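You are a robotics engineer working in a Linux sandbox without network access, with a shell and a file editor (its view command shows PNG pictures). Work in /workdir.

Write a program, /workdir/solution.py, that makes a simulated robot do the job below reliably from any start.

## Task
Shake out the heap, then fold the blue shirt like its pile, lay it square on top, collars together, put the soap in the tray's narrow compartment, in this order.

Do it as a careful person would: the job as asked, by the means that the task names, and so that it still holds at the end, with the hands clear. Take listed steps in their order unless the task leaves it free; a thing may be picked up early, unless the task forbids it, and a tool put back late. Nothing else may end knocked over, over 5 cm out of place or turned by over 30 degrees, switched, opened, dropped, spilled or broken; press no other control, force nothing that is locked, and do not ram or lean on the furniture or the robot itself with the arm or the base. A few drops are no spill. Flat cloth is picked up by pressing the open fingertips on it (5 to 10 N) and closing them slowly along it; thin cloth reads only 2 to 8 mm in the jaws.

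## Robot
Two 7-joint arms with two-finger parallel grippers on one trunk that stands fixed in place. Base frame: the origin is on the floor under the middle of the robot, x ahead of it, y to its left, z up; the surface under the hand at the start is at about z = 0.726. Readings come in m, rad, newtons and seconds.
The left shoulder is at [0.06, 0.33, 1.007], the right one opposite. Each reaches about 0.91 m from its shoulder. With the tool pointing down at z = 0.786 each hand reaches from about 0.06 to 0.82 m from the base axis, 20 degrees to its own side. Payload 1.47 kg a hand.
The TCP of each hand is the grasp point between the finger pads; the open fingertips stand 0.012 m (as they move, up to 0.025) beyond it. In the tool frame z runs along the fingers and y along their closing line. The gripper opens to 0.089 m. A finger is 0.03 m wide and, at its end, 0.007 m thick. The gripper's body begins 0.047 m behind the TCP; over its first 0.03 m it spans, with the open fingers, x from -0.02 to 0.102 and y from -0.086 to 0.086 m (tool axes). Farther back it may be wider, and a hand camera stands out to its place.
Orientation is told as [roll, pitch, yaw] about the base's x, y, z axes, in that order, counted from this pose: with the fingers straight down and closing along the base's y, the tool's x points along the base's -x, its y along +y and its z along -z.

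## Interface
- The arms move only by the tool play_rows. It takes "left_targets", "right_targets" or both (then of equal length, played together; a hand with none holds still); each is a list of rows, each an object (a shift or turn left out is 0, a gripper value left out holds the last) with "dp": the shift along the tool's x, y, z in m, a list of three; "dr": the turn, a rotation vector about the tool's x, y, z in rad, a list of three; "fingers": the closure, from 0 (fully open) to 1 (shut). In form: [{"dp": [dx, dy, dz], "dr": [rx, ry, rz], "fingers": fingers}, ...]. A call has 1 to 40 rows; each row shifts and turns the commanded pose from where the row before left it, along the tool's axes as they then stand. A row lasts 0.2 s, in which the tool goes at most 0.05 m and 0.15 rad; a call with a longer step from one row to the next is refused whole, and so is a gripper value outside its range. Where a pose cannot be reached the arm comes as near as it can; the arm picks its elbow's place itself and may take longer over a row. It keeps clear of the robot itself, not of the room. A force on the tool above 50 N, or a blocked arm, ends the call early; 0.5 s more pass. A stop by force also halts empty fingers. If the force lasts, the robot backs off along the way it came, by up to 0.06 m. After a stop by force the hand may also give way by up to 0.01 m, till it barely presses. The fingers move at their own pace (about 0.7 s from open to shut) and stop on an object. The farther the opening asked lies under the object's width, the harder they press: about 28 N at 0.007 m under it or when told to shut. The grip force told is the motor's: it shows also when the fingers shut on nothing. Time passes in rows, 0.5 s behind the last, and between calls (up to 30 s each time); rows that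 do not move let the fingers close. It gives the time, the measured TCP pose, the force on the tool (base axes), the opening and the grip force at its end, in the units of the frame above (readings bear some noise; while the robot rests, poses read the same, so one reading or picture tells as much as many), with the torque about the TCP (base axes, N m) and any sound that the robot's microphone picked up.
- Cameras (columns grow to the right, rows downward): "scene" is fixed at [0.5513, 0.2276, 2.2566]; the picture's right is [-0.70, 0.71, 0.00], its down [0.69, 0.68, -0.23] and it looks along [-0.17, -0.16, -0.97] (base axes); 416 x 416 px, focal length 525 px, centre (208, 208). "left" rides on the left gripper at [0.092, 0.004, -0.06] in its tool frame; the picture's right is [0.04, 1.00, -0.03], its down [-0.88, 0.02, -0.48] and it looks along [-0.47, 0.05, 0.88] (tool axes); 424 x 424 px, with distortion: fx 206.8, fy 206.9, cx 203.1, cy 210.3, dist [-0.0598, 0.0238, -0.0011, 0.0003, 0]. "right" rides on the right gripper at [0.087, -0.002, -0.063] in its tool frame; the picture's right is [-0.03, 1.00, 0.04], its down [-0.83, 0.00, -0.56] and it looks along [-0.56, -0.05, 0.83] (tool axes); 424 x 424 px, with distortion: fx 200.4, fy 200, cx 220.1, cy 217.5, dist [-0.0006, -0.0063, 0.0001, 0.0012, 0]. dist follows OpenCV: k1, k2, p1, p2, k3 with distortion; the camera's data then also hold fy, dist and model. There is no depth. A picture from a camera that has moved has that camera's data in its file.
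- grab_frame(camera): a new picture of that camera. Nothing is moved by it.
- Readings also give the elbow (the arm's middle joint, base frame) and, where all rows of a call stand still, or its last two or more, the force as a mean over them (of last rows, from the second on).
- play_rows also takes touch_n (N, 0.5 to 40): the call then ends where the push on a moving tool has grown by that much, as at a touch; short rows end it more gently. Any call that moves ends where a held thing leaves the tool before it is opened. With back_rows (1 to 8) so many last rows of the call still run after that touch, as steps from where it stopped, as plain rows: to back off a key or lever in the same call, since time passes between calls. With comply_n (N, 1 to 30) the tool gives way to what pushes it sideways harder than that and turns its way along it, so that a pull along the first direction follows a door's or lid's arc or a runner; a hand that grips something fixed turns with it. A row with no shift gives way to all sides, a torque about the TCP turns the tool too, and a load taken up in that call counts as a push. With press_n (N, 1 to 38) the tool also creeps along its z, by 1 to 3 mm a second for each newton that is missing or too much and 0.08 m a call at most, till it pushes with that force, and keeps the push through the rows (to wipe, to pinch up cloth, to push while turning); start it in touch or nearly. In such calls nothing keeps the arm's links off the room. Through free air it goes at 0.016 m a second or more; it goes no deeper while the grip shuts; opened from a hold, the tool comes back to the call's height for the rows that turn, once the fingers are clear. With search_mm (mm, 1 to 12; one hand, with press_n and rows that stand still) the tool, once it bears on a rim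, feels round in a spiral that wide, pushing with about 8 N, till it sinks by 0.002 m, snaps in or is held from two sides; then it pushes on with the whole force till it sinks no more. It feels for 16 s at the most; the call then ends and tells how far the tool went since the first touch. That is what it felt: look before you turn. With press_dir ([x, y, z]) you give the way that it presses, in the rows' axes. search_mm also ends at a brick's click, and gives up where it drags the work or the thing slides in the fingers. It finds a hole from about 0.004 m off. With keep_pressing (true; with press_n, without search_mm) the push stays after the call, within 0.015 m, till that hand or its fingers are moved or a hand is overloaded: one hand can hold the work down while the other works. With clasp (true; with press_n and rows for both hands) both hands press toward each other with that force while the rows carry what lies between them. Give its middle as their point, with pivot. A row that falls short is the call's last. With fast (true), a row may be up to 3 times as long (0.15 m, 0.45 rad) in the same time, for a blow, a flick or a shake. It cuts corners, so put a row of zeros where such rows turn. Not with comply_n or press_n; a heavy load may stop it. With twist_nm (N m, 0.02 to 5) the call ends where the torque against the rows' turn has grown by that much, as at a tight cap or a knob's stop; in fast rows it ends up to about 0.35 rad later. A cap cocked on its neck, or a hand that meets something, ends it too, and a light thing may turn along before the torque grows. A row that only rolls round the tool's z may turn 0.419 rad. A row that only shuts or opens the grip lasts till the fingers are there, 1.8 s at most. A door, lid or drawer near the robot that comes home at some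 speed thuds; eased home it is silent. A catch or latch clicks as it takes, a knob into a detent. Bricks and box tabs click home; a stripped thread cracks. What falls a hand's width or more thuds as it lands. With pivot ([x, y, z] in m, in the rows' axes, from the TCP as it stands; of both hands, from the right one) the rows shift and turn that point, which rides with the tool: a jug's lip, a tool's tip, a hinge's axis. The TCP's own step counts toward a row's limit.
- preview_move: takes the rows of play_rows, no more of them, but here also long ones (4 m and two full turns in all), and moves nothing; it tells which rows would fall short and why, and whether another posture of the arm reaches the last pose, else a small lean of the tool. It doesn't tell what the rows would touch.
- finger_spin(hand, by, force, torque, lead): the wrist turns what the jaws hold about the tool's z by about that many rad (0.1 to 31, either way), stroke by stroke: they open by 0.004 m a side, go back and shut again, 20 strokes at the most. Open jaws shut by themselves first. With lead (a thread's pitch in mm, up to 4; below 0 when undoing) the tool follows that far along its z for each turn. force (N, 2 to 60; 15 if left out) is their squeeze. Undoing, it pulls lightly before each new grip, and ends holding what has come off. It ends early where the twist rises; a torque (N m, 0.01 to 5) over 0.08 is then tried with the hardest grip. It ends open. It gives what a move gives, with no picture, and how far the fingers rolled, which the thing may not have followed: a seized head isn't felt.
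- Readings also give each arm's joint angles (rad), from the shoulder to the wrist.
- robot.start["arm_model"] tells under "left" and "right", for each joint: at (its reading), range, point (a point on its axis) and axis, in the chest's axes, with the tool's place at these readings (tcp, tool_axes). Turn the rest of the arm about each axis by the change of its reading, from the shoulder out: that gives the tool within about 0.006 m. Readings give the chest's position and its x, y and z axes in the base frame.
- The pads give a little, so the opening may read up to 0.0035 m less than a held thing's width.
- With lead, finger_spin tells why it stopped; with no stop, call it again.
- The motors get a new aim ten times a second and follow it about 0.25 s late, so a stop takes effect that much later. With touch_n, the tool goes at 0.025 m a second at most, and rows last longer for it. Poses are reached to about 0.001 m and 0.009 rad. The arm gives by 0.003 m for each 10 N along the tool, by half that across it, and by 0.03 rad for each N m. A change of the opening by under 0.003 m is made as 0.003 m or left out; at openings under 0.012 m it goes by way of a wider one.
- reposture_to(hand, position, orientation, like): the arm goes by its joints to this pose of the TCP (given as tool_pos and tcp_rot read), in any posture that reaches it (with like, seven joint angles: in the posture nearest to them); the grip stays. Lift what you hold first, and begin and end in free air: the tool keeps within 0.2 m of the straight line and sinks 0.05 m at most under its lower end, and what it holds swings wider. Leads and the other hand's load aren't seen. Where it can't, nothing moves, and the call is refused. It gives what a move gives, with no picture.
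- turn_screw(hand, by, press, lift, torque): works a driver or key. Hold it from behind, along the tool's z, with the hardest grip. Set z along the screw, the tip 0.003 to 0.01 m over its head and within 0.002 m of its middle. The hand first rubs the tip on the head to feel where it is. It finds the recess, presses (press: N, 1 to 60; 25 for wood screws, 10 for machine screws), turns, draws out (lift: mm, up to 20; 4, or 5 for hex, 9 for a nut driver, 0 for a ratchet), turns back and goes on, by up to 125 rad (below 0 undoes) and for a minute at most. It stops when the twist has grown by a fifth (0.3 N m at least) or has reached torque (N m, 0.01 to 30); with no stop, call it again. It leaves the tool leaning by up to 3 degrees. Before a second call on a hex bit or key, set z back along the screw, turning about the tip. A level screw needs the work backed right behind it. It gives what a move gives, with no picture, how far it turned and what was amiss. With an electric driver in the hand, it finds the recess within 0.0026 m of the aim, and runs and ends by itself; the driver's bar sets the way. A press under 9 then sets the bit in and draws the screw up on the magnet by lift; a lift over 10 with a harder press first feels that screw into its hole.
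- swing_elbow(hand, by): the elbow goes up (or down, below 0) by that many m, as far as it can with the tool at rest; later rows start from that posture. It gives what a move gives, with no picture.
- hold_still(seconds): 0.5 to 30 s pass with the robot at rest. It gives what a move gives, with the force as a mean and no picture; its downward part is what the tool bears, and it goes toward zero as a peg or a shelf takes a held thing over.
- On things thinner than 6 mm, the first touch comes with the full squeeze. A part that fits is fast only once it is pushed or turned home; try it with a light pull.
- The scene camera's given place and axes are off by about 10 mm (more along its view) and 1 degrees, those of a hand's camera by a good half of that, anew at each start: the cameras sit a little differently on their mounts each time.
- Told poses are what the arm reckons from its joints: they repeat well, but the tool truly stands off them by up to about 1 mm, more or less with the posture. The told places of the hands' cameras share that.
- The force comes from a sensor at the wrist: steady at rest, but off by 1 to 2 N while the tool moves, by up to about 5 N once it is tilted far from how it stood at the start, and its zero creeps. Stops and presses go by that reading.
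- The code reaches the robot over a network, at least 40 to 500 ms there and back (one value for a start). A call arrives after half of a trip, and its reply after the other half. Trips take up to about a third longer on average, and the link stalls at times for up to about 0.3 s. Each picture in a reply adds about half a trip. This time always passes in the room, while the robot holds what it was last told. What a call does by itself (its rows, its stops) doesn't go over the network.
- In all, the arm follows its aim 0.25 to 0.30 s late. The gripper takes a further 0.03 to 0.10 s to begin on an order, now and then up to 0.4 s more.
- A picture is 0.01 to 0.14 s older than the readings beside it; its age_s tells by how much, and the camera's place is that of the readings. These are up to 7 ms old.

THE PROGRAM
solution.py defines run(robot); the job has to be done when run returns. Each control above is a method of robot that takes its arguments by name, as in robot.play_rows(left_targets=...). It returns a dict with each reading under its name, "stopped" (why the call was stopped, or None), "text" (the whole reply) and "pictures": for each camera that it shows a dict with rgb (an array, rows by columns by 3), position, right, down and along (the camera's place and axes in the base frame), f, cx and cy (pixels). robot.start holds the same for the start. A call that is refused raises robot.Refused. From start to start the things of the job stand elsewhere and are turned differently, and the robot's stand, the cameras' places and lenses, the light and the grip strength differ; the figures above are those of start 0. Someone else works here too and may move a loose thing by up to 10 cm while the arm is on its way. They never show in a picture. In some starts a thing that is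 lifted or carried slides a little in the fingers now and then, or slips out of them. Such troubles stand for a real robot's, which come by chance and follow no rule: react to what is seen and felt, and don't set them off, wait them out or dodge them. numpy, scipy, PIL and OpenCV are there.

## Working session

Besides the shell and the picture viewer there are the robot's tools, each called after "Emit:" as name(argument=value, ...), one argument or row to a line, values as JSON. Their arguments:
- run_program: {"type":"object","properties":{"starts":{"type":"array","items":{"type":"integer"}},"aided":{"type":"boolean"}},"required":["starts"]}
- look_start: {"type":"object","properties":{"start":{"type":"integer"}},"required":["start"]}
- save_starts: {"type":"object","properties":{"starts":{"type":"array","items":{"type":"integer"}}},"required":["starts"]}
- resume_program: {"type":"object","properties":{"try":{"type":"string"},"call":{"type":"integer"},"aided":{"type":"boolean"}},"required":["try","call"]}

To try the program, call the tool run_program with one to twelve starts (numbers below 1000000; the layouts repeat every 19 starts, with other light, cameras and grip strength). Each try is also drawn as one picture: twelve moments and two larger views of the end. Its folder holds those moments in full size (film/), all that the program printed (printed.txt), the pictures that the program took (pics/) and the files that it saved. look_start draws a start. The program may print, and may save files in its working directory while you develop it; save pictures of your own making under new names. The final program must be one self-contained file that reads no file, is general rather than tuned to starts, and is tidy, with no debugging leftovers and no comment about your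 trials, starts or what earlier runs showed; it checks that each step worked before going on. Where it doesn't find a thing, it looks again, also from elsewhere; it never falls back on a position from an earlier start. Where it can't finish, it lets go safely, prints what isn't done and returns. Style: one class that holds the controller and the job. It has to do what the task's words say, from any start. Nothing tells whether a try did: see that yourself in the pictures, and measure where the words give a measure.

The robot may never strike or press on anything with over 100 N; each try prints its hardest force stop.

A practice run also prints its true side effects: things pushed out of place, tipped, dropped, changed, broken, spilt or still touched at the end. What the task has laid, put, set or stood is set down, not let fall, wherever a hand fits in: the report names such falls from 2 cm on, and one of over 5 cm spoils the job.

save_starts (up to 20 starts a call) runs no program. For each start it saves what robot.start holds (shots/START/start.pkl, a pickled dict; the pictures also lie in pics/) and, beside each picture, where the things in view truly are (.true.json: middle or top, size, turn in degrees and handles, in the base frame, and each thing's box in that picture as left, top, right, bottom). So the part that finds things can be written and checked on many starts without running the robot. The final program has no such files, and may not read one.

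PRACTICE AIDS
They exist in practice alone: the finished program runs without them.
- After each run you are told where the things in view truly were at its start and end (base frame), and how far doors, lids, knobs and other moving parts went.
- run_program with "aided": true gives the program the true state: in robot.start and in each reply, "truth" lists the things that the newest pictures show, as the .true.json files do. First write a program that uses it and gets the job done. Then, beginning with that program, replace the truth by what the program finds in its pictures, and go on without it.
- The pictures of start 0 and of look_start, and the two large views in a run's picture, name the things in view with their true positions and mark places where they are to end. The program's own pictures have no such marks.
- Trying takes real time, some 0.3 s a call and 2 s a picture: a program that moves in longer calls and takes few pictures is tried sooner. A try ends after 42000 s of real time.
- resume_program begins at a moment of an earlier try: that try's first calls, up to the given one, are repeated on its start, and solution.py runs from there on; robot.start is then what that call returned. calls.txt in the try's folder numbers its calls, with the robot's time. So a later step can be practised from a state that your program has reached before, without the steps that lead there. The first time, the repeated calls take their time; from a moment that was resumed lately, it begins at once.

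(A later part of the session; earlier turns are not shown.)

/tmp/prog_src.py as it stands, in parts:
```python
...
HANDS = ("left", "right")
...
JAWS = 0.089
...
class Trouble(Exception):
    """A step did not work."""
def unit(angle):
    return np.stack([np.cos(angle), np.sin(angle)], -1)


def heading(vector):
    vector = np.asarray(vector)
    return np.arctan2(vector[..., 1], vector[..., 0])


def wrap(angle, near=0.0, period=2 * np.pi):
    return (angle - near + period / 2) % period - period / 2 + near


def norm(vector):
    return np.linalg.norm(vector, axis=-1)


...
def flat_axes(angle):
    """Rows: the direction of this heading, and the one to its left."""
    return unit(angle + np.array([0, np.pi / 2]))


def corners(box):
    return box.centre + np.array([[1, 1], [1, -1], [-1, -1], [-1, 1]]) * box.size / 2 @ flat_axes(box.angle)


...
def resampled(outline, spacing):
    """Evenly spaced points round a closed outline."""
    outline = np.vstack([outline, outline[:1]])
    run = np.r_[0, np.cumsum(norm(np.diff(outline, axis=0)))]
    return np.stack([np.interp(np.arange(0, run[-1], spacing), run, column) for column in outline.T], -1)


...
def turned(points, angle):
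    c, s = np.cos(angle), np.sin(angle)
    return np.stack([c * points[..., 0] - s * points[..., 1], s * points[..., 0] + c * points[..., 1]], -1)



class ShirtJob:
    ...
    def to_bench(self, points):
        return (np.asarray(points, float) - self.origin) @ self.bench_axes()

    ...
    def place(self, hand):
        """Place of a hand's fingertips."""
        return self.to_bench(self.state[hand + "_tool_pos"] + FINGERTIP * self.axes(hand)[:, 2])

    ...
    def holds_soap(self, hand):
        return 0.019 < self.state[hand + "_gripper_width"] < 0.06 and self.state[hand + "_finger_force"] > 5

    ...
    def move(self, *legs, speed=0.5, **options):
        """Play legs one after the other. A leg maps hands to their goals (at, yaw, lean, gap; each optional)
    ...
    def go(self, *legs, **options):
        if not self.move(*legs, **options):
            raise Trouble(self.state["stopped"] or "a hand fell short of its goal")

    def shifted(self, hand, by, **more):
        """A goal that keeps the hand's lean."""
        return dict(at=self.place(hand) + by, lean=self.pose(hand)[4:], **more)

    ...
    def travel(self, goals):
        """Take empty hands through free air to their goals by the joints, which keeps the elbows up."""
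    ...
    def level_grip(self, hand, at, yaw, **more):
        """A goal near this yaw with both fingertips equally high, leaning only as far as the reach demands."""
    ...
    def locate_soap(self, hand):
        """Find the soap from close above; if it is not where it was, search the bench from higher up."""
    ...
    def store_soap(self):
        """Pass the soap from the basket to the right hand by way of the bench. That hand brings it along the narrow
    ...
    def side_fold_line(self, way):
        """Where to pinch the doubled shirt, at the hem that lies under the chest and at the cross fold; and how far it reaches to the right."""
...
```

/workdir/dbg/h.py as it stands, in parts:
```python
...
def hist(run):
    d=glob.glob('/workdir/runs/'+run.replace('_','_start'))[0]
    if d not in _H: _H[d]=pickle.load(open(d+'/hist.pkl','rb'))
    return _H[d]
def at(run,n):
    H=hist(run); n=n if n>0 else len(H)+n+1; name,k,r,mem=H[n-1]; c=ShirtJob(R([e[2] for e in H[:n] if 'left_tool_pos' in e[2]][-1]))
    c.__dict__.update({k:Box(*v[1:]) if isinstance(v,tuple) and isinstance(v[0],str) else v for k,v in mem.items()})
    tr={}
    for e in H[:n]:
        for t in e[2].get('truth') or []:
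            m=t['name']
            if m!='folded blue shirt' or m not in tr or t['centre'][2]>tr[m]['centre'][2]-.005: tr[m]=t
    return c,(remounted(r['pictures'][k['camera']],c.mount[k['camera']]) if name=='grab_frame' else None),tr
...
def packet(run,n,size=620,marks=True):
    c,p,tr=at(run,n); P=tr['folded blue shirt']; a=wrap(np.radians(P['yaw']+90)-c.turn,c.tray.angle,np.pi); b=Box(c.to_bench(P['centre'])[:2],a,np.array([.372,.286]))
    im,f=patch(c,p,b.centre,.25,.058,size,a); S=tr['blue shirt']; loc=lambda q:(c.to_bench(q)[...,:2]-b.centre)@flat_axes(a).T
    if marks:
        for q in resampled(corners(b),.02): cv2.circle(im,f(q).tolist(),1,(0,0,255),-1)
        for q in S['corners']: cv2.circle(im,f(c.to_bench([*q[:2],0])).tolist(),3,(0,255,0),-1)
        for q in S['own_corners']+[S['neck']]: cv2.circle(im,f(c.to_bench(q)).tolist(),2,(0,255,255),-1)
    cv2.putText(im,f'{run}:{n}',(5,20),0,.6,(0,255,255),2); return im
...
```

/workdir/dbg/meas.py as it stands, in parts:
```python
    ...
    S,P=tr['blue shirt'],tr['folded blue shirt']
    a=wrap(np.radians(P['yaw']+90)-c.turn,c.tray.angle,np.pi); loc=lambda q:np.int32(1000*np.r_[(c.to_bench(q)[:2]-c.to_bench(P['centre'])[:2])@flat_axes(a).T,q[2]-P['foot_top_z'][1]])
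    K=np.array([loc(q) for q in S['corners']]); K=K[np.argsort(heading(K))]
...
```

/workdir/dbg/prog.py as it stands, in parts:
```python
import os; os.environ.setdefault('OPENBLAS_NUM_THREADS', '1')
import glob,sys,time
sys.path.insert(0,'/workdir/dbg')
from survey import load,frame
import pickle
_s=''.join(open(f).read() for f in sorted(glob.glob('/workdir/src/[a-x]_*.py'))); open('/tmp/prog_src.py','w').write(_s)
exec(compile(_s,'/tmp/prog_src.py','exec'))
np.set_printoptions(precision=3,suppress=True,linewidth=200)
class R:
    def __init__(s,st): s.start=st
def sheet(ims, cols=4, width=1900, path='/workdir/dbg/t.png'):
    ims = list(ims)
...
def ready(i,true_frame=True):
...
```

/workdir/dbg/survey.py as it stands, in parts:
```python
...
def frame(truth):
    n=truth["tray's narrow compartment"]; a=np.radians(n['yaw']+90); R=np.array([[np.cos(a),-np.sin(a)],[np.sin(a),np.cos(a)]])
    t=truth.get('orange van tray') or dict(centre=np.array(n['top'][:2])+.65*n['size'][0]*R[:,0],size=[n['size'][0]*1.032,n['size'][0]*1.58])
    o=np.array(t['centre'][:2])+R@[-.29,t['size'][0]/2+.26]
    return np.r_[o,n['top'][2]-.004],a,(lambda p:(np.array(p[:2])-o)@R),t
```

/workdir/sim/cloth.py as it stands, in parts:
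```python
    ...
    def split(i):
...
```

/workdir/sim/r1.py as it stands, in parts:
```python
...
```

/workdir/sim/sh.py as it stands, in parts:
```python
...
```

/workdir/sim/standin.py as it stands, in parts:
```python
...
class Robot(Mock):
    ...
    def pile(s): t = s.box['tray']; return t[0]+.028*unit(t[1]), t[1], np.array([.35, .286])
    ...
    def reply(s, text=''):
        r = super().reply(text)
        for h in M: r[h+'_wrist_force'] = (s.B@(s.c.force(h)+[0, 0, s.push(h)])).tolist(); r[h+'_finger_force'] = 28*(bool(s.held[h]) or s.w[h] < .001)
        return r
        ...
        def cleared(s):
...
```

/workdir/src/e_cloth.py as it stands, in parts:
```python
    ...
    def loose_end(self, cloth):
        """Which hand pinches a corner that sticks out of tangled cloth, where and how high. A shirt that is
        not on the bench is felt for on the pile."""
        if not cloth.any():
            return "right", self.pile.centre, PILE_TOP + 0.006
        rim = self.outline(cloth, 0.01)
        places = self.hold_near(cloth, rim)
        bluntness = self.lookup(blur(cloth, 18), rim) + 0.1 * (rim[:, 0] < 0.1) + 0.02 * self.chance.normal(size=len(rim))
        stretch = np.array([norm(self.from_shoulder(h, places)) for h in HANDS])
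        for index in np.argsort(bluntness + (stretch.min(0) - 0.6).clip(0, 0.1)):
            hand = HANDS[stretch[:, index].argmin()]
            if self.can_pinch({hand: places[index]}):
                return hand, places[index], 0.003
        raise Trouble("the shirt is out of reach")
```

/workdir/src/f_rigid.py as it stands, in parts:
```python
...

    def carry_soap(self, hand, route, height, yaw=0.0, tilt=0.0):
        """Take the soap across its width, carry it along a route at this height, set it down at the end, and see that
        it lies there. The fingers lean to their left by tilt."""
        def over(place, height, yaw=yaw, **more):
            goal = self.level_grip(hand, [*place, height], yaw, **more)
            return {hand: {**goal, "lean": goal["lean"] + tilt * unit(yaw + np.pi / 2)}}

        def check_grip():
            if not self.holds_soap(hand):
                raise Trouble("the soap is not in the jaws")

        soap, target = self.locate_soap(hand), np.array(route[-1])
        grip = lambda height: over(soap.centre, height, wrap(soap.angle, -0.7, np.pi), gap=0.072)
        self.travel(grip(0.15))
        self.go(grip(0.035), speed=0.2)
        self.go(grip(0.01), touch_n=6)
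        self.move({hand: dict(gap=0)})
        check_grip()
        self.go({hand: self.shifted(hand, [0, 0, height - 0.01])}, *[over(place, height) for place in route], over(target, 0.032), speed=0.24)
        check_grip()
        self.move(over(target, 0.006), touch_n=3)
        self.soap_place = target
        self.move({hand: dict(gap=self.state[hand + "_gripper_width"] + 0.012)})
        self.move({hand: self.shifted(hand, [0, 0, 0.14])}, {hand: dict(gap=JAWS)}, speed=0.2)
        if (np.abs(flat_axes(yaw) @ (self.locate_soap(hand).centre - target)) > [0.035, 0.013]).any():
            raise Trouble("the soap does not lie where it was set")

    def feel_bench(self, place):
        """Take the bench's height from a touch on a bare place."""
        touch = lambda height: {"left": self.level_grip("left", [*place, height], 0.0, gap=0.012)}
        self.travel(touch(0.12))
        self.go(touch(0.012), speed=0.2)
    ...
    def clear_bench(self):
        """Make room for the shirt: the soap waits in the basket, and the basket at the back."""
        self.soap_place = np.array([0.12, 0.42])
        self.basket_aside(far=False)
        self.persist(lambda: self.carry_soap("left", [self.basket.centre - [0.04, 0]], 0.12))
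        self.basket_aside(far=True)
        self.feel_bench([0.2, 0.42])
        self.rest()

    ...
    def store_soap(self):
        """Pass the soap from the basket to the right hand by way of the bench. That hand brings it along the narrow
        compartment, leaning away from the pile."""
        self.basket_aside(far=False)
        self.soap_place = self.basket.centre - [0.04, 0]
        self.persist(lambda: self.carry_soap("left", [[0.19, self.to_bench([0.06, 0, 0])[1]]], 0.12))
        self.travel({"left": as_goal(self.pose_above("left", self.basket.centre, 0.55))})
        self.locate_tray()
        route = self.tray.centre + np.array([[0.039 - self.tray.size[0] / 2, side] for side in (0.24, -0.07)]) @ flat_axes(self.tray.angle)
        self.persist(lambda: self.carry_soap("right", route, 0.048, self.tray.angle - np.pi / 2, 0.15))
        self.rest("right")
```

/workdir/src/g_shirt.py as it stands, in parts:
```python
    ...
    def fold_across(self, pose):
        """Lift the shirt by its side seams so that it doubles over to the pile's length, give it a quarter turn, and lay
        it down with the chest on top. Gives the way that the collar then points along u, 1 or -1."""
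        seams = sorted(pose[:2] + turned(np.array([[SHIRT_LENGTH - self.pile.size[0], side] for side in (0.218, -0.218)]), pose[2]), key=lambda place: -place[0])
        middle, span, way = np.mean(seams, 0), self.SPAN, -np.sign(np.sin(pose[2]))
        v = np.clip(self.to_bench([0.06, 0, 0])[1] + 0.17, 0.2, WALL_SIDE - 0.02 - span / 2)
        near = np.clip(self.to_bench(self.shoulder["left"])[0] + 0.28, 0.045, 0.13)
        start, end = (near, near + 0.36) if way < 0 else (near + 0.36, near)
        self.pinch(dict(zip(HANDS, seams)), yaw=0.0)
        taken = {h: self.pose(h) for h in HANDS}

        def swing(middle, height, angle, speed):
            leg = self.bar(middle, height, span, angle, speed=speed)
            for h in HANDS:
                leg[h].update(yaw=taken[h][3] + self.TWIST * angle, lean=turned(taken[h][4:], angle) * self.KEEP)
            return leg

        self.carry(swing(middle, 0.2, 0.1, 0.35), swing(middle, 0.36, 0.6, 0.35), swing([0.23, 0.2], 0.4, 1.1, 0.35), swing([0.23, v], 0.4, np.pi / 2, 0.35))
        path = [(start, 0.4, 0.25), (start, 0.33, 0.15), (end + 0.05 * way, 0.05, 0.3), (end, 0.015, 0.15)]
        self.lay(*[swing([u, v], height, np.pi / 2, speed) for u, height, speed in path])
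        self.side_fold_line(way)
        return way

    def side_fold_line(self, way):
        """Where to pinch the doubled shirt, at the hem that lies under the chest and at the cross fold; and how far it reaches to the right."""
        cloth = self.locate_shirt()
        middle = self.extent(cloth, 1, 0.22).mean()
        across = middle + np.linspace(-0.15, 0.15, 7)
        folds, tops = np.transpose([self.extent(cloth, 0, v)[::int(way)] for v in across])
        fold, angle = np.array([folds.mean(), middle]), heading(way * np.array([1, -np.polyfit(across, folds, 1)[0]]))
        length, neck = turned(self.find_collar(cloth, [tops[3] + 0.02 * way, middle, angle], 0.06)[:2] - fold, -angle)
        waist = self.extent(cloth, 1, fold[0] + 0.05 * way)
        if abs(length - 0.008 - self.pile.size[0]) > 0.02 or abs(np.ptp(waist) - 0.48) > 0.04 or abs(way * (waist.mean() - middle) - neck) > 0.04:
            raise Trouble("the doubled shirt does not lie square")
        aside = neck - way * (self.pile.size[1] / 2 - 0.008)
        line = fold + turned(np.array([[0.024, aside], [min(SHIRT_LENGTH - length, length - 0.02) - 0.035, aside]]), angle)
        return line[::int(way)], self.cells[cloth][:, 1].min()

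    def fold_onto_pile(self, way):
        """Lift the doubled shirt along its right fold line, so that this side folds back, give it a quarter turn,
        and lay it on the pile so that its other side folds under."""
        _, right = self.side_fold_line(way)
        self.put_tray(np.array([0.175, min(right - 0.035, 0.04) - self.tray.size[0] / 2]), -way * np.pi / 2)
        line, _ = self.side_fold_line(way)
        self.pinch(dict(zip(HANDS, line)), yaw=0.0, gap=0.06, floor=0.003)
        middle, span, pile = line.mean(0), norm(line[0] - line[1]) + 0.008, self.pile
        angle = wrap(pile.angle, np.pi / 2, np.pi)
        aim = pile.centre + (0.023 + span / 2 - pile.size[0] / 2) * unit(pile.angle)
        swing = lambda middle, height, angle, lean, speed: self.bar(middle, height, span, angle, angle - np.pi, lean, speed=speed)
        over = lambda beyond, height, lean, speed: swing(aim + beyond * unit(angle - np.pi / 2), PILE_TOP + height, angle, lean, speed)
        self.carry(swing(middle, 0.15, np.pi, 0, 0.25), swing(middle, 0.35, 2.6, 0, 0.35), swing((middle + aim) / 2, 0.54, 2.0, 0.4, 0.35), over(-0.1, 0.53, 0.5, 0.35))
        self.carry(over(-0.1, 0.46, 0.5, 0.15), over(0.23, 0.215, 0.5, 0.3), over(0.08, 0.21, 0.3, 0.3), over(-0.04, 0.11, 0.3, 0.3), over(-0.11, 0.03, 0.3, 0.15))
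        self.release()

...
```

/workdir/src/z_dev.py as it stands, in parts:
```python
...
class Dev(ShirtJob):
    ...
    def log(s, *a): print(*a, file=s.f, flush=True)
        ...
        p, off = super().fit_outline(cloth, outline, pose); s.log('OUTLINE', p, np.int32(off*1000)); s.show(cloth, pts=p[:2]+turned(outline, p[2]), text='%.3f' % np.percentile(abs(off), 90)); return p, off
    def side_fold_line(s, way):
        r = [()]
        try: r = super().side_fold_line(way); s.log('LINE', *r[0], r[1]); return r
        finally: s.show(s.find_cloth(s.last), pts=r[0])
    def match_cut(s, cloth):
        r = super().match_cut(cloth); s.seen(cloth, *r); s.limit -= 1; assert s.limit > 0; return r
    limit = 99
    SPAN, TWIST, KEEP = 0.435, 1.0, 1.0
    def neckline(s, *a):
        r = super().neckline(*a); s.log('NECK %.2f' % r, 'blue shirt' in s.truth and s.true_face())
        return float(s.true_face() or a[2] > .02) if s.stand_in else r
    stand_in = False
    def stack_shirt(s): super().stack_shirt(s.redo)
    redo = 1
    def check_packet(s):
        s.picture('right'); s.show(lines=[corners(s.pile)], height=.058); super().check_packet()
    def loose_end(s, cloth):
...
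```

View /workdir/dbg/t.png

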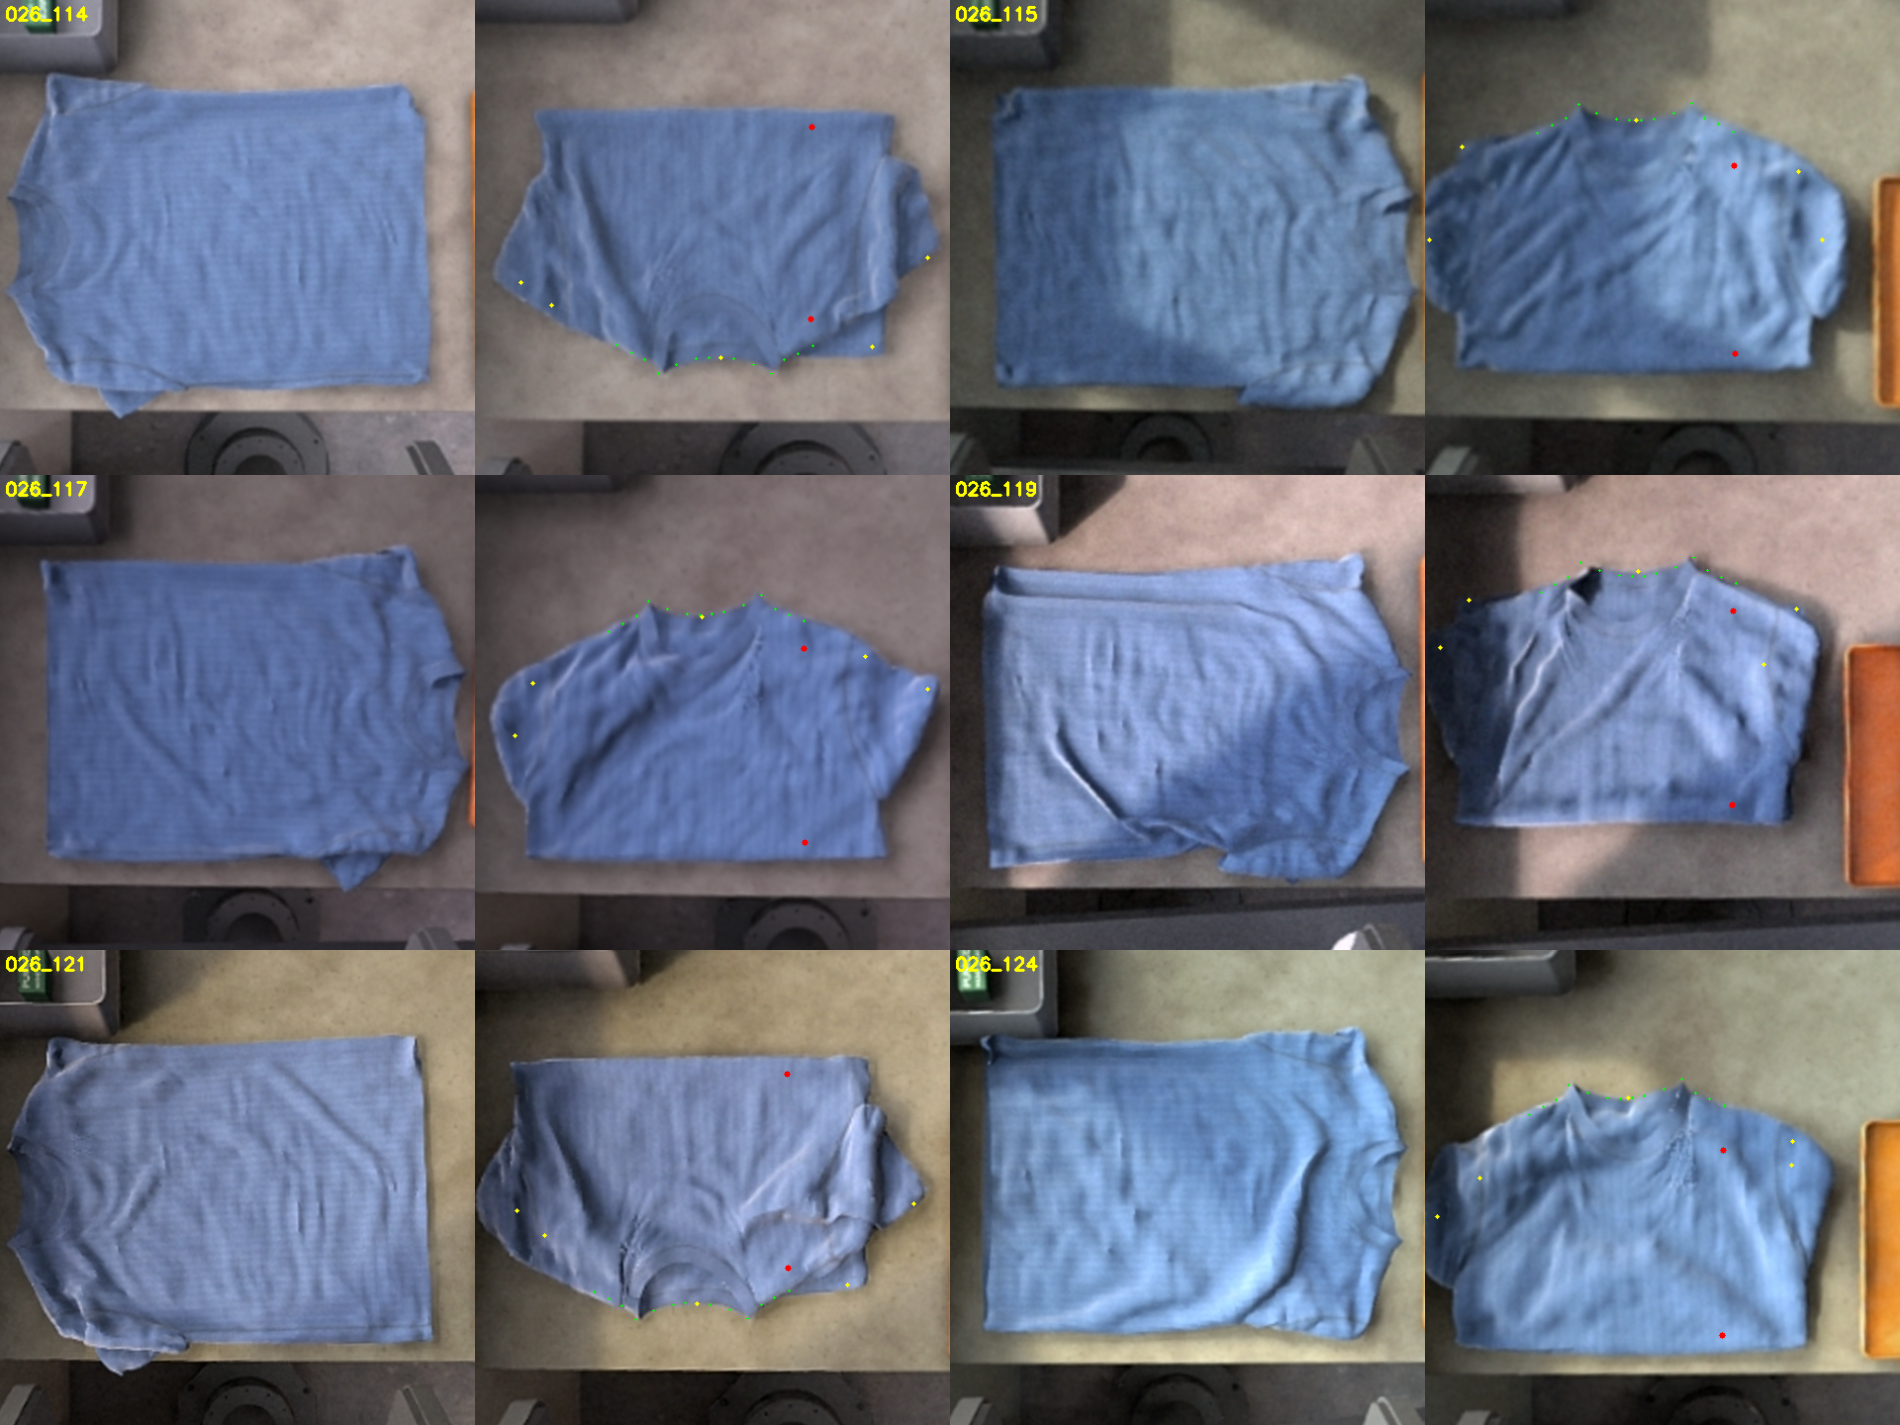

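```bash
cd /workdir; for d in runs/026*; do echo $d $(grep " pic " $d/log.txt | awk '{print $NF}' | uniq | tr '\n' ' '); done; ./lg 026_121 68 100; grep -h "OOR\|meet\|heard" runs/026*/log.txt | cut -c1-260 | head -20; python3 - <<'E'
import sys; sys.path.insert(0,'/workdir/dbg')
from h import *
for d in sorted(glob.glob('/workdir/runs/026*')):
    H=hist(d.split('/')[-1].replace('start','')); F=[(round(float(norm(e[2][h+'_wrist_force'])),1),i+1,h[0]) for i,e in enumerate(H) for h in HANDS if h+'_wrist_force' in e[2]]
    print(d[-3:],sorted(F)[::-1][:6])
E
```

```text
runs/026_start114 0.12 0.24 0.65 0.76 0.88 0.49 0.27
runs/026_start115 0.12 0.2 0.39 0.21 0.39 0.21 0.6 0.81 0.83 0.88 0.5 0.26
runs/026_start117 0.12 0.2 0.63 0.81 0.82 0.87 0.47 0.27
runs/026_start119 0.12 0.22 0.64 0.83 0.86 0.87 0.46 0.27
runs/026_start121 0.12 0.23 0.57 0.82 0.8 0.88 0.47 0.27
runs/026_start124 0.12 0.18 0.53 0.84 0.48 0.27
[68] clear_bench/feel_bench 1s t=104.4 l:[.2 .42 .012] w=11.7 [.4 .1 -.2]
[69] clear_bench/feel_bench 1s t=106.7 row 9 (left hand): TOUCH l:[.2 .421 -.] w=11.7 [-.1 -.1 .2]
[70] clear_bench/feel_bench 1s t=108.5 l:[.2 .42 .15] w=88.5 [. -.2 -.2]
[72] pic left spread_shirt/locate_shirt .12
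[75] hoist/pinch 17s t=117.7 r:[.361 -.024 .008] w=46.0 [1.7 -. 6.3]
[76] hoist/pinch 62s t=120.8 r:[.358 -.023 .032] w=.0 [.3 -.2 .1]
LET GO the shirt is not in the jaws
[77] let_go/let_go 19s t=121.8 l:[.154 .463 .376] w=88.5 [.5 -1.5 -1.] r:[.358 -.023 .032] w=30.0 [.5 -.5 .2]
[78] let_go/let_go 28s t=123.7 l:[.154 .463 .376] w=88.5 [.4 -1.4 -1.2] r:[.359 -.023 .2] w=88.5 [.4 -.2 .]
[81] pic left spread_shirt/locate_shirt .12
[84] hoist/pinch 13s t=134.1 l:[.18 .129 .005] w=44.9 [-.1 -.5 2.4]
[85] hoist/pinch 14s t=134.9 l:[.18 .129 .004] w=44.9 [-.9 .5 4.4]
[86] hoist/pinch 127s t=141.8 l:[.18 .129 .031] w=4.7 [.2 . -.4]
[87] trail/hoist 32s t=144.2 l:[.239 -.002 .822] w=3.9 [.4 -1.6 -3.3]
[88] hoist/shake 27s t=146.3 l:[.239 -.003 .82] w=3.5 [.1 -2.2 -3.]
[89] spread_shirt/trail 41s t=149.7 l:[.244 .456 .358] w=3.5 [.1 -.2 -.7]
[90] pic right spread_shirt/trail .23
[92] trail/pinch 16s t=153.3 r:[.164 -.009 .004] w=44.9 [.3 .1 .6]
[93] trail/pinch 8s t=154.1 r:[.165 -.009 .002] w=44.9 [-1. -.7 5.]
[94] trail/pinch 88s t=161.2 r:[.164 -.009 .029] w=3.9 [.2 .1 .]
[95] spread_shirt/hang 31s t=164.0 l:[.25 .355 .649] w=3.5 [.2 -1.6 -1.8] r:[.252 -.125 .648] w=3.9 [.4 -.5 -.7]
[96] spread_shirt/hang 20s t=165.7 l:[.251 .413 .649] w=3.5 [.2 -1.8 -1.9] r:[.25 -.126 .652] w=3.9 [.3 -.5 -.9]
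[97] spread_shirt/hang 15s t=166.7 l:[.249 .475 .651] w=3.5 [-.1 -1.8 -1.7] r:[.249 -.126 .65] w=3.9 [-.1 -.6 -1.1]
[98] spread_shirt/hang 17s t=167.6 l:[.25 .52 .65] w=4.3 [. -2.4 -1.8] r:[.25 -.14 .65] w=3.9 [.3 .5 -.6]
[99] hang/shake 31s t=169.6 l:[.25 .52 .65] w=3.9 [-.1 -2.4 -1.5] r:[.25 -.14 .651] w=3.9 [.7 . -.9]
[100] straighten/reposture 36s t=171.7 l:[.25 .52 .65] w=3.9 [.1 -2.3 -1.9]
[48] clear_bench/carry_soap 2s t=75.5  row 6 (left hand): the held thing left the tool; the commanded pose is now the  l:[0.231 0.492 0.12 ] w=0.0 F=[-0.3  0.2  0. ] heard: thud
[54] clear_bench/carry_soap 3s t=88.7  row 6 (left hand): the held thing left the tool; the commanded pose is now the  l:[0.159 0.418 0.12 ] w=0.0 F=[ 0.  -0.4  0.1] heard: thud
[238] store_soap/carry_soap 3s t=467.0  row 11 (left hand): the held thing left the tool; the commanded pose is now the l:[0.201 0.187 0.118] w=0.0 F=[-0.3 -0.3  0. ] heard: thud
114 [(8.7, 111, 'r'), (6.2, 110, 'r'), (5.9, 179, 'r'), (5.9, 140, 'r'), (5.2, 127, 'r'), (5.0, 114, 'l')]
115 [(7.3, 187, 'r'), (6.7, 143, 'l'), (6.2, 211, 'r'), (5.7, 174, 'l'), (5.5, 211, 'l'), (5.4, 142, 'l')]
117 [(9.9, 103, 'l'), (7.5, 121, 'l'), (7.0, 101, 'l'), (6.6, 102, 'l'), (6.2, 151, 'r'), (5.9, 121, 'r')]
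119 [(7.5, 151, 'r'), (7.1, 102, 'l'), (5.3, 136, 'l'), (5.3, 119, 'l'), (5.1, 192, 'r'), (5.1, 78, 'r')]
121 [(6.7, 155, 'r'), (6.5, 75, 'r'), (6.4, 179, 'l'), (6.4, 109, 'l'), (5.9, 125, 'r'), (5.6, 179, 'r')]
124 [(11.1, 93, 'r'), (7.1, 161, 'r'), (6.4, 185, 'l'), (6.2, 185, 'r'), (5.7, 115, 'r'), (5.6, 115, 'l')]
```

```bash
cd /workdir/dbg; cat > t4.py <<'E'
from h import *
for d in sorted(glob.glob('../runs/026*')):
    run=d.split('/')[-1].replace('start',''); L=open(d+'/log.txt').read().split('\n')
    ns=[int(l[1:l.index(']')]) for l in L if 'pic right check_packet' in l][:1]+[int(l[1:l.index(']')]) for l in L if 'pic right locate_tray' in l][-1:]+[-2]
    for n in ns:
        c,p,tr=at(run,n); S,P=tr['blue shirt'],tr['folded blue shirt']; N=tr["tray's narrow compartment"]
        a=heading(c.to_bench(P['centre'])-c.to_bench(N['top'])); loc=lambda q:np.int32(1000*np.r_[(c.to_bench(q)[:2]-c.to_bench(P['centre'])[:2])@flat_axes(a).T,q[2]-P['foot_top_z'][1]])
        print(run,n,loc(S['centre']),int(1000*(S['top_z']-P['foot_top_z'][1])),loc(S['neck']),*[loc(q) for q in S['own_corners']])
    so=tr['soap']; a=np.radians(N['yaw']+90); print('   soap',so['size'],flat_axes(a)@(np.array(so['centre'])-N['top'])[:2],so['centre'][2]-N['top'][2],so.get('tilt'),N['size'])
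E
python3 t4.py; cd ..; ./lg 026_124 255 275; python3 sim/sh.py 4 'runs/026_start115'
```

```text
026_114 171 [-15   6  14] 53 [157  25   7] [136  47   7] [127 -33   2] [42 65  1] [ 13 -35   9]
026_114 212 [-13   7  14] 51 [158  26   6] [137  47   6] [128 -32   2] [42 66  1] [ 14 -34   9]
026_114 -2 [-14   7  14] 51 [157  27   6] [135  47   6] [127 -31   2] [42 66  1] [ 14 -34   9]
   soap [0.073, 0.044, 0.026] [-0.006 -0.074] 0.013000000000000012 0 [0.307, 0.077]
026_115 220 [-17  -5  14] 43 [162   4   2] [117   0   2] [103 -38  12] [13 52 10] [ 41 -75   1]
026_115 261 [-16  -6  14] 42 [161   4   2] [118   0   2] [103 -38  12] [14 53 10] [ 41 -75   1]
026_115 -2 [-16  -6  14] 42 [161   5   2] [118   0   2] [103 -38  12] [14 53 10] [ 41 -75   1]
   soap [0.07, 0.042, 0.027] [-0.008 -0.073] 0.014000000000000012 0 [0.299, 0.075]
026_117 183 [-17  -8  14] 50 [154   6   5] [111   9   1] [121 -55  13] [34 40  9] [  8 -65   1]
026_117 224 [-18  -8  14] 48 [154   6   5] [111  10   1] [121 -55  13] [34 40  9] [  8 -65   1]
026_117 -2 [-18  -8  14] 48 [154   6   5] [111  10   1] [121 -55  13] [34 40  9] [  8 -65   1]
   soap [0.079, 0.047, 0.025] [-0.004 -0.072] 0.01200000000000001 0 [0.289, 0.073]
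026_119 184 [-30  -3  14] 53 [151  10   2] [104  24   2] [107 -31   7] [ 2 43 10] [ -4 -66   1]
026_119 235 [-30  -2  14] 51 [151  10   2] [104  24   2] [107 -29   6] [ 3 43 10] [ -4 -65   1]
026_119 -2 [-31  -2  14] 51 [151  10   2] [104  24   2] [106 -29   6] [ 2 43 10] [ -4 -65   1]
   soap [0.074, 0.044, 0.028] [-0.007 -0.073] 0.014000000000000012 0 [0.313, 0.079]
026_121 188 [-15   3  14] 50 [156  20   4] [136  58   4] [116 -30   1] [22 58  8] [  9 -26  14]
026_121 229 [-15   3  14] 48 [155  21   3] [136  58   4] [117 -30   1] [22 57  8] [  9 -26  14]
026_121 -2 [-15   3  14] 48 [155  21   3] [136  58   4] [117 -30   1] [22 57  8] [  9 -26  14]
   soap [0.071, 0.043, 0.028] [-0.006 -0.074] 0.014000000000000012 0 [0.314, 0.079]
026_124 194 [-17  -5  14] 51 [166   4   2] [95  0 14] [128 -38   1] [38 65 13] [  0 -49   1]
026_124 257 [-18  -6  13] 50 [165   3   2] [96  0 14] [129 -39   1] [37 64 14] [  0 -50   1]
026_124 -2 [-18  -6  13] 50 [165   3   2] [96  0 14] [129 -39   1] [37 64 14] [  0 -49   1]
   soap [0.071, 0.043, 0.027] [-0.006 -0.076] 0.013000000000000012 0 [0.306, 0.077]
[255] pic left locate_soap/look_at .27
 find_soap Box(centre=([.191, .168]), angle=(.0), size=([.07 , .044]))
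[257] pic right locate_tray/look_at .27
 find_tray Box(centre=([.285, -.398]), angle=(-.02127319762949842), size=([.486, .317]))
 find_pile Box(centre=([.319, -.404]), angle=(.0), size=([.374, .3]))
[259] pic right locate_soap/look_at .27
 find_soap Box(centre=([.191, .166]), angle=(.0), size=([.07 , .044]))
[261] store_soap/carry_soap 1s t=503.1 r:[.191 .165 .036] w=71.6 [.3 -.1 -.3]
[262] store_soap/carry_soap 1s t=504.7 r:[.191 .166 .01] w=71.6 [.2 -.1 -.3]
[263] store_soap/carry_soap 1s t=506.5 r:[.191 .166 .011] w=44.5 [.3 . -.4]
[264] store_soap/carry_soap 4s t=511.5 r:[.077 -.463 .032] w=43.1 [.3 . -.8]
[265] store_soap/carry_soap 2s t=513.1 row 1 (right hand): TOUCH r:[.08 -.463 .017] w=43.1 [. . .4]
[266] store_soap/carry_soap 1s t=514.1 r:[.08 -.463 .017] w=54.7 [2.3 -.2 -1.1]
[267] store_soap/carry_soap 1s t=516.0 r:[.079 -.464 .157] w=88.7 [.4 -.1 -.4]
[269] pic right locate_soap/look_at .27
 find_soap Box(centre=([.078, -.465]), angle=(1.5707963267948966), size=([.066, .036]))
[272] pic left put_basket/look_at .27
[274] pic left put_basket/look_at .27
 find_basket (Box(centre=([.437, .471]), angle=(6.661338147750939e-16), size=([.309, .222])), (.07800000000000001))
```

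View /workdir/dbg/t.png

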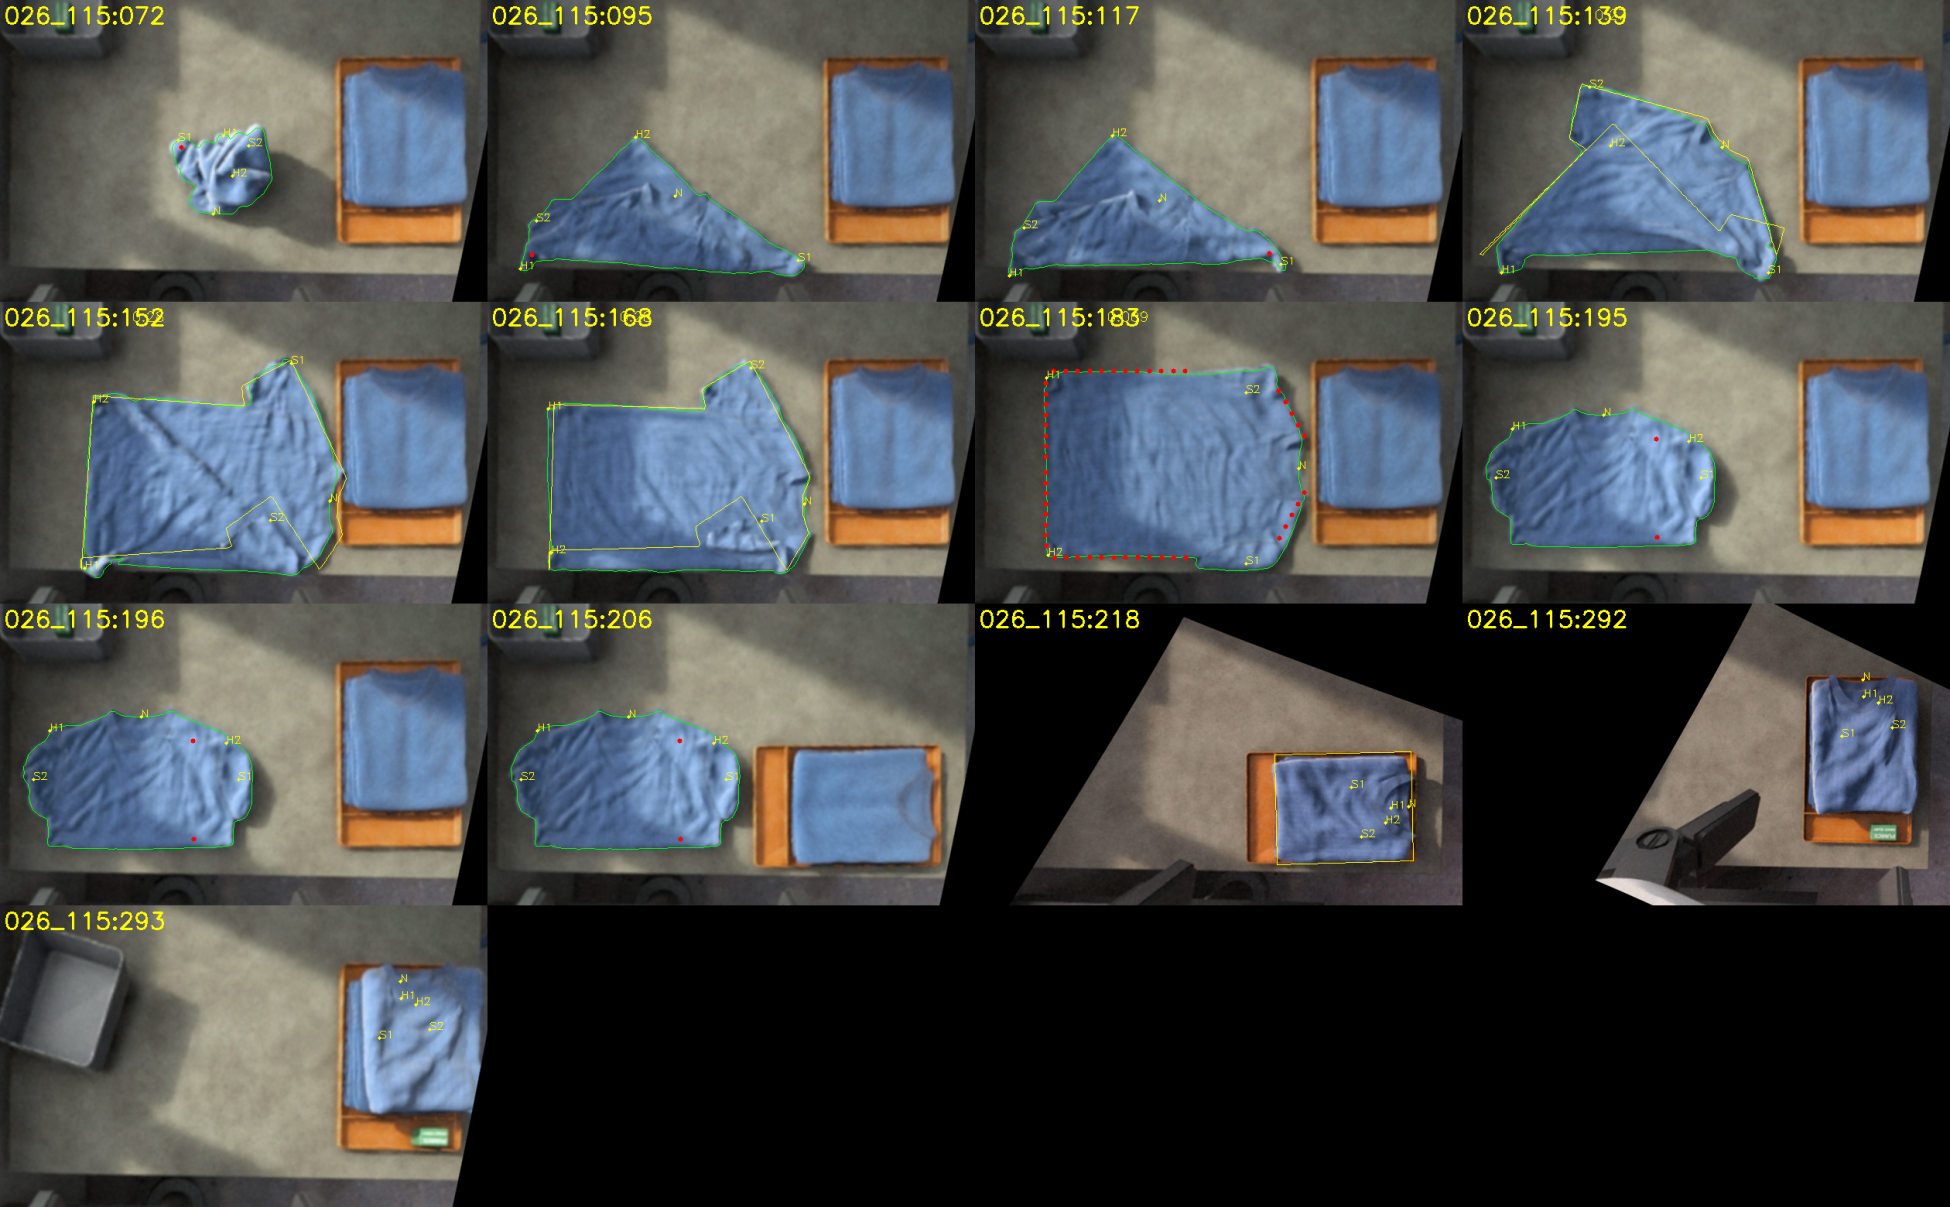

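```bash
cd /workdir; ./ed <<'E'
rep("0.1 * (rim[:, 0] < 0.1)", "0.22 * (rim[:, 0] < 0.1)")
rep("SHIRT_LENGTH - self.pile.size[0], side]", "SHIRT_LENGTH - 0.008 - self.pile.size[0], side]")
rep("np.mean(seams, 0), self.SPAN,", "np.mean(seams, 0), 0.435,")
rep("taken[h][3] + self.TWIST * angle, lean=turned(taken[h][4:], angle) * self.KEEP)", "taken[h][3] + angle, lean=turned(taken[h][4:], angle))")
rep("    SPAN, TWIST, KEEP = 0.435, 1.0, 1.0\n", "")
rep("        self.side_fold_line(way)\n        return way", "        self.side_fold_line(way, 0.014)\n        return way")
rep("def side_fold_line(self, way):", "def side_fold_line(self, way, tolerance=0.03):")
rep("abs(length - 0.008 - self.pile.size[0]) > 0.02 or abs(np.ptp(waist) - 0.48) > 0.04 or abs(way * (waist.mean() - middle) - neck) > 0.04:",
    "max(abs(length - 0.02 - self.pile.size[0]), abs(np.ptp(waist) - 0.48) / 3, abs(way * (waist.mean() - middle) - neck) / 3) > tolerance:")
rep("aside = neck - way *", "aside = neck + 0.006 - way *")
rep("(0.023 + span / 2", "(0.025 + span / 2")
rep("over(0.23, 0.215, 0.5, 0.3), over(0.08, 0.21, 0.3, 0.3), over(-0.04, 0.11, 0.3, 0.3), over(-0.11, 0.03, 0.3, 0.15)", "over(0.23, 0.228, 0.5, 0.3), over(0.08, 0.215, 0.3, 0.3), over(-0.04, 0.11, 0.3, 0.3), over(-0.107, 0.03, 0.3, 0.15)")
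rep("def side_fold_line(s, way):", "def side_fold_line(s, *a):", "super().side_fold_line(way)", "super().side_fold_line(*a)")
put('''
    def carry_soap(self, hand, route, height, yaw=0.0, tilt=0.0):
        """Take the soap across its width, leaning away from a wall of the basket beside it. Carry it along a route at this
        height, set it down at the end, and see that it lies there. On the route the fingers lean to their left by tilt."""
        def over(place, height, yaw=yaw, tilt=tilt, **more):
            goal = self.level_grip(hand, [*place, height], yaw, **more)
            return {hand: {**goal, "lean": goal["lean"] + tilt * unit(yaw + np.pi / 2)}}

        def check_grip():
            if not self.holds_soap(hand):
                raise Trouble("the soap is not in the jaws")

        soap, target = self.locate_soap(hand), np.array(route[-1])
        angle, wall = wrap(soap.angle, -0.7, np.pi), min(resampled(corners(self.basket), 0.01) - soap.centre, key=norm)
        slant = 0.3 * np.sin(heading(wall) - angle) if norm(wall) < 0.065 else tilt
        grip = lambda height: over(soap.centre, height + 0.03 * abs(slant), angle, slant, gap=0.072)
        self.travel(grip(0.15))
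        self.go(grip(0.035), speed=0.2)
        self.move(grip(0.005), touch_n=4)
        self.move({hand: dict(gap=0)})
        check_grip()
        lift = {hand: self.shifted(hand, [0, 0, height - self.place(hand)[2]]), "speed": 0.12}
        self.go(lift, *[over(place, height) for place in route], over(target, 0.028), speed=0.2)
        check_grip()
        self.move(over(target, -0.002), touch_n=3)
        self.soap_place = target
        self.move({hand: dict(gap=self.state[hand + "_gripper_width"] + 0.012)})
        self.move({hand: self.shifted(hand, [0, 0, 0.14])}, {hand: dict(gap=JAWS)}, speed=0.2)
        if (np.abs(flat_axes(yaw) @ (self.locate_soap(hand).centre - target)) > [0.035, 0.013]).any():
            raise Trouble("the soap does not lie where it was set")
''')
rep('[self.basket.centre - [0.04, 0]], 0.12))', '[self.basket.centre - [0.04, 0]], self.basket_rim + 0.028), 10)')
rep('self.to_bench([0.06, 0, 0])[1]]], 0.12))', 'self.to_bench([0.06, 0, 0])[1]]], self.basket_rim + 0.028), 10)')
rep('self.tray.angle - np.pi / 2, 0.15))', 'self.tray.angle - np.pi / 2, 0.15), 10)')
rep('0.039 - self.tray.size[0] / 2, side] for side in (0.24, -0.07)', '0.042 - self.tray.size[0] / 2, side] for side in (0.24, -0.02)')
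E
cd sim; python3 r1.py "c.cleared(); X[:N,:2]+=3; c.store_soap()" '[(i,0) for i in range(19)]'
```

```text
1 0 t=87/0 real 1  
0 0 t=88/0 real 1  
2 0 t=88/0 real 1  
3 0 t=88/0 real 1  
4 0 t=87/0 real 1  
5 0 t=87/0 real 1  
6 0 t=88/0 real 1  
7 0 t=88/0 real 1  
8 0 t=88/0 real 1  
9 0 t=88/0 real 1  
10 0 t=87/0 real 1  
11 0 t=90/0 real 1 13put_basket/move_basket:lwhip=1.164 
12 0 t=88/0 real 1 39store_soap/carry_soap:rwhip=0.868 41store_soap/carry_soap:rwhip=0.933 
13 0 t=87/0 real 1  
14 0 t=87/0 real 1  
15 0 t=88/0 real 1 39store_soap/carry_soap:rwhip=0.838 41store_soap/carry_soap:rwhip=0.953 
16 0 t=87/0 real 1 28travel/reposture:at=[-0.26  0.65  0.55] 28travel/reposture:wall=0.003 
17 0 t=87/0 real 1  
18 0 t=87/0 real 1 28travel/reposture:at=[-0.24  0.68  0.55] 28travel/reposture:wall=0.028 
```

```bash
cd /workdir/sim; grep -n "wall" *.py | cut -c1-260 | head; cd ..; grep -E "^\[(2[4-9]|30)\]" /tmp/sim/18_0/log.txt | cut -c1-140; cd sim; cat > /tmp/q.txt <<'E'
c.cleared(); X[:N,:2]+=3; Q=[]; chk=r.check
r.check=lambda *a: (Q.append(r.q['right'].copy()), chk(*a))
c.store_soap(); print(np.max(Q,0)[3].round(2), end=' ')
E
python3 r1.py "$(cat /tmp/q.txt)" '[(i,0) for i in (5,6,8,11,12,15,18)]'; cd ..; ./ed <<'E'
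rep("(0.24, -0.02)","(0.24, -0.07)")
E
cd sim; python3 r1.py "$(cat /tmp/q.txt)" '[(i,0) for i in (5,6,8,11,12,15,18)]'
```

```text
[24] store_soap/carry_soap 0s t=48.5  l:[0.19  0.204 0.028] w=46.0 F=[0. 0. 0.]
[25] store_soap/carry_soap 0s t=49.7  l:[ 0.19   0.204 -0.002] w=46.0 F=[0. 0. 0.]
[26] store_soap/carry_soap 0s t=50.8  l:[ 0.19   0.204 -0.002] w=58.0 F=[0. 0. 0.]
[27] store_soap/carry_soap 0s t=52.8  l:[0.19  0.204 0.138] w=89.0 F=[0. 0. 0.]
[28] travel/reposture 0s t=55.8  l:[0.122 0.27  0.181] w=89.0 F=[0. 0. 0.]
[29] pic left locate_soap/look_at [319, 298, 1] [335, 303, 3] [337, 304, 0] [321, 298, 0] [320, 303, 2] 
[30] travel/reposture 0s t=59.5  l:[0.282 0.483 0.431] w=89.0 F=[0. 0. 0.]
2.98 5 0 t=87/0 real 1  
2.99 6 0 t=88/0 real 1  
2.98 8 0 t=88/0 real 1  
3.0 11 0 t=90/0 real 1 13put_basket/move_basket:lwhip=1.164 
2.99 15 0 t=88/0 real 1 39store_soap/carry_soap:rwhip=0.838 41store_soap/carry_soap:rwhip=0.953 
2.89 12 0 t=88/0 real 1 39store_soap/carry_soap:rwhip=0.868 41store_soap/carry_soap:rwhip=0.933 
2.96 18 0 t=87/0 real 1 28travel/reposture:at=[-0.24  0.68  0.55] 28travel/reposture:wall=0.028 
2.97 5 0 t=87/0 real 1  
2.98 6 0 t=88/0 real 1  
2.98 8 0 t=88/0 real 1 39store_soap/carry_soap:rwhip=0.808 41store_soap/carry_soap:rwhip=0.894 
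2.97 11 0 t=90/0 real 1 13put_basket/move_basket:lwhip=1.164 
2.89 12 0 t=89/0 real 1 39store_soap/carry_soap:rwhip=0.895 41store_soap/carry_soap:rwhip=0.995 
2.99 15 0 t=88/0 real 1  
2.96 18 0 t=87/0 real 1 28travel/reposture:at=[-0.24  0.68  0.55] 28travel/reposture:wall=0.028 
```

```bash
cd /workdir; grep -n "'wall'" -B8 -A6 dbg/*.py | cut -c1-250 | head -40; cd dbg; cat > t4.py <<'E'
from h import *
for d in sorted(glob.glob('../runs/02[3-6]*')):
    run=d.split('/')[-1].replace('start','')
    try: H=hist(run); c,_,tr=at(run,-1)
    except Exception: continue
    E=np.array([[*c.to_bench(e[2]['left_elbow']),i+1] for i,e in enumerate(H) if 'left_elbow' in e[2]]); print(run,int(run[4:])%19,c.to_bench(c.shoulder['left']),E[E[:,1].argmax()])
E
python3 t4.py
```

```text
024_21 2 [-0.209  0.43   0.279] [ -0.253   0.478   0.569 340.   ]
024_28 9 [-0.224  0.436  0.273] [ -0.277   0.477   0.563 245.   ]
024_29 10 [-0.706  0.635  0.27 ] [-0.571  0.616  0.534 29.   ]
025_100 5 [-0.167  0.531  0.278] [-0.306  0.583  0.536 39.   ]
025_101 6 [-0.262  0.271  0.277] [-0.316  0.399  0.54   1.   ]
025_103 8 [-0.22   0.425  0.268] [-0.226  0.467  0.563  1.   ]
025_104 9 [-0.224  0.433  0.273] [-0.269  0.467  0.565 72.   ]
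025_105 10 [-0.283  0.502  0.27 ] [-0.436  0.532  0.524 38.   ]
025_106 11 [-0.168  0.393  0.267] [-0.198  0.488  0.548 70.   ]
025_107 12 [-0.305  0.333  0.279] [-0.305  0.43   0.56   1.   ]
025_109 14 [-0.191  0.616  0.285] [-0.325  0.698  0.538 82.   ]
025_113 18 [-0.146  0.537  0.278] [-0.276  0.591  0.541 37.   ]
025_95 0 [-0.258  0.391  0.281] [-0.304  0.443  0.571  4.   ]
025_97 2 [-0.212  0.427  0.279] [-0.251  0.478  0.57   1.   ]
025_99 4 [-0.266  0.429  0.27 ] [-0.159  0.583  0.501  1.   ]
026_114 0 [-0.256  0.394  0.281] [-0.271  0.462  0.57   1.   ]
026_115 1 [-0.192  0.532  0.269] [ -0.267   0.597   0.55  258.   ]
026_117 3 [-0.216  0.417  0.267] [ -0.277   0.465   0.554 221.   ]
026_119 5 [-0.171  0.524  0.278] [ -0.255   0.601   0.552 232.   ]
026_121 7 [-0.273  0.43   0.275] [ -0.139   0.457   0.539 109.   ]
026_124 10 [-0.285  0.497  0.271] [-0.438  0.529  0.524 58.   ]
```

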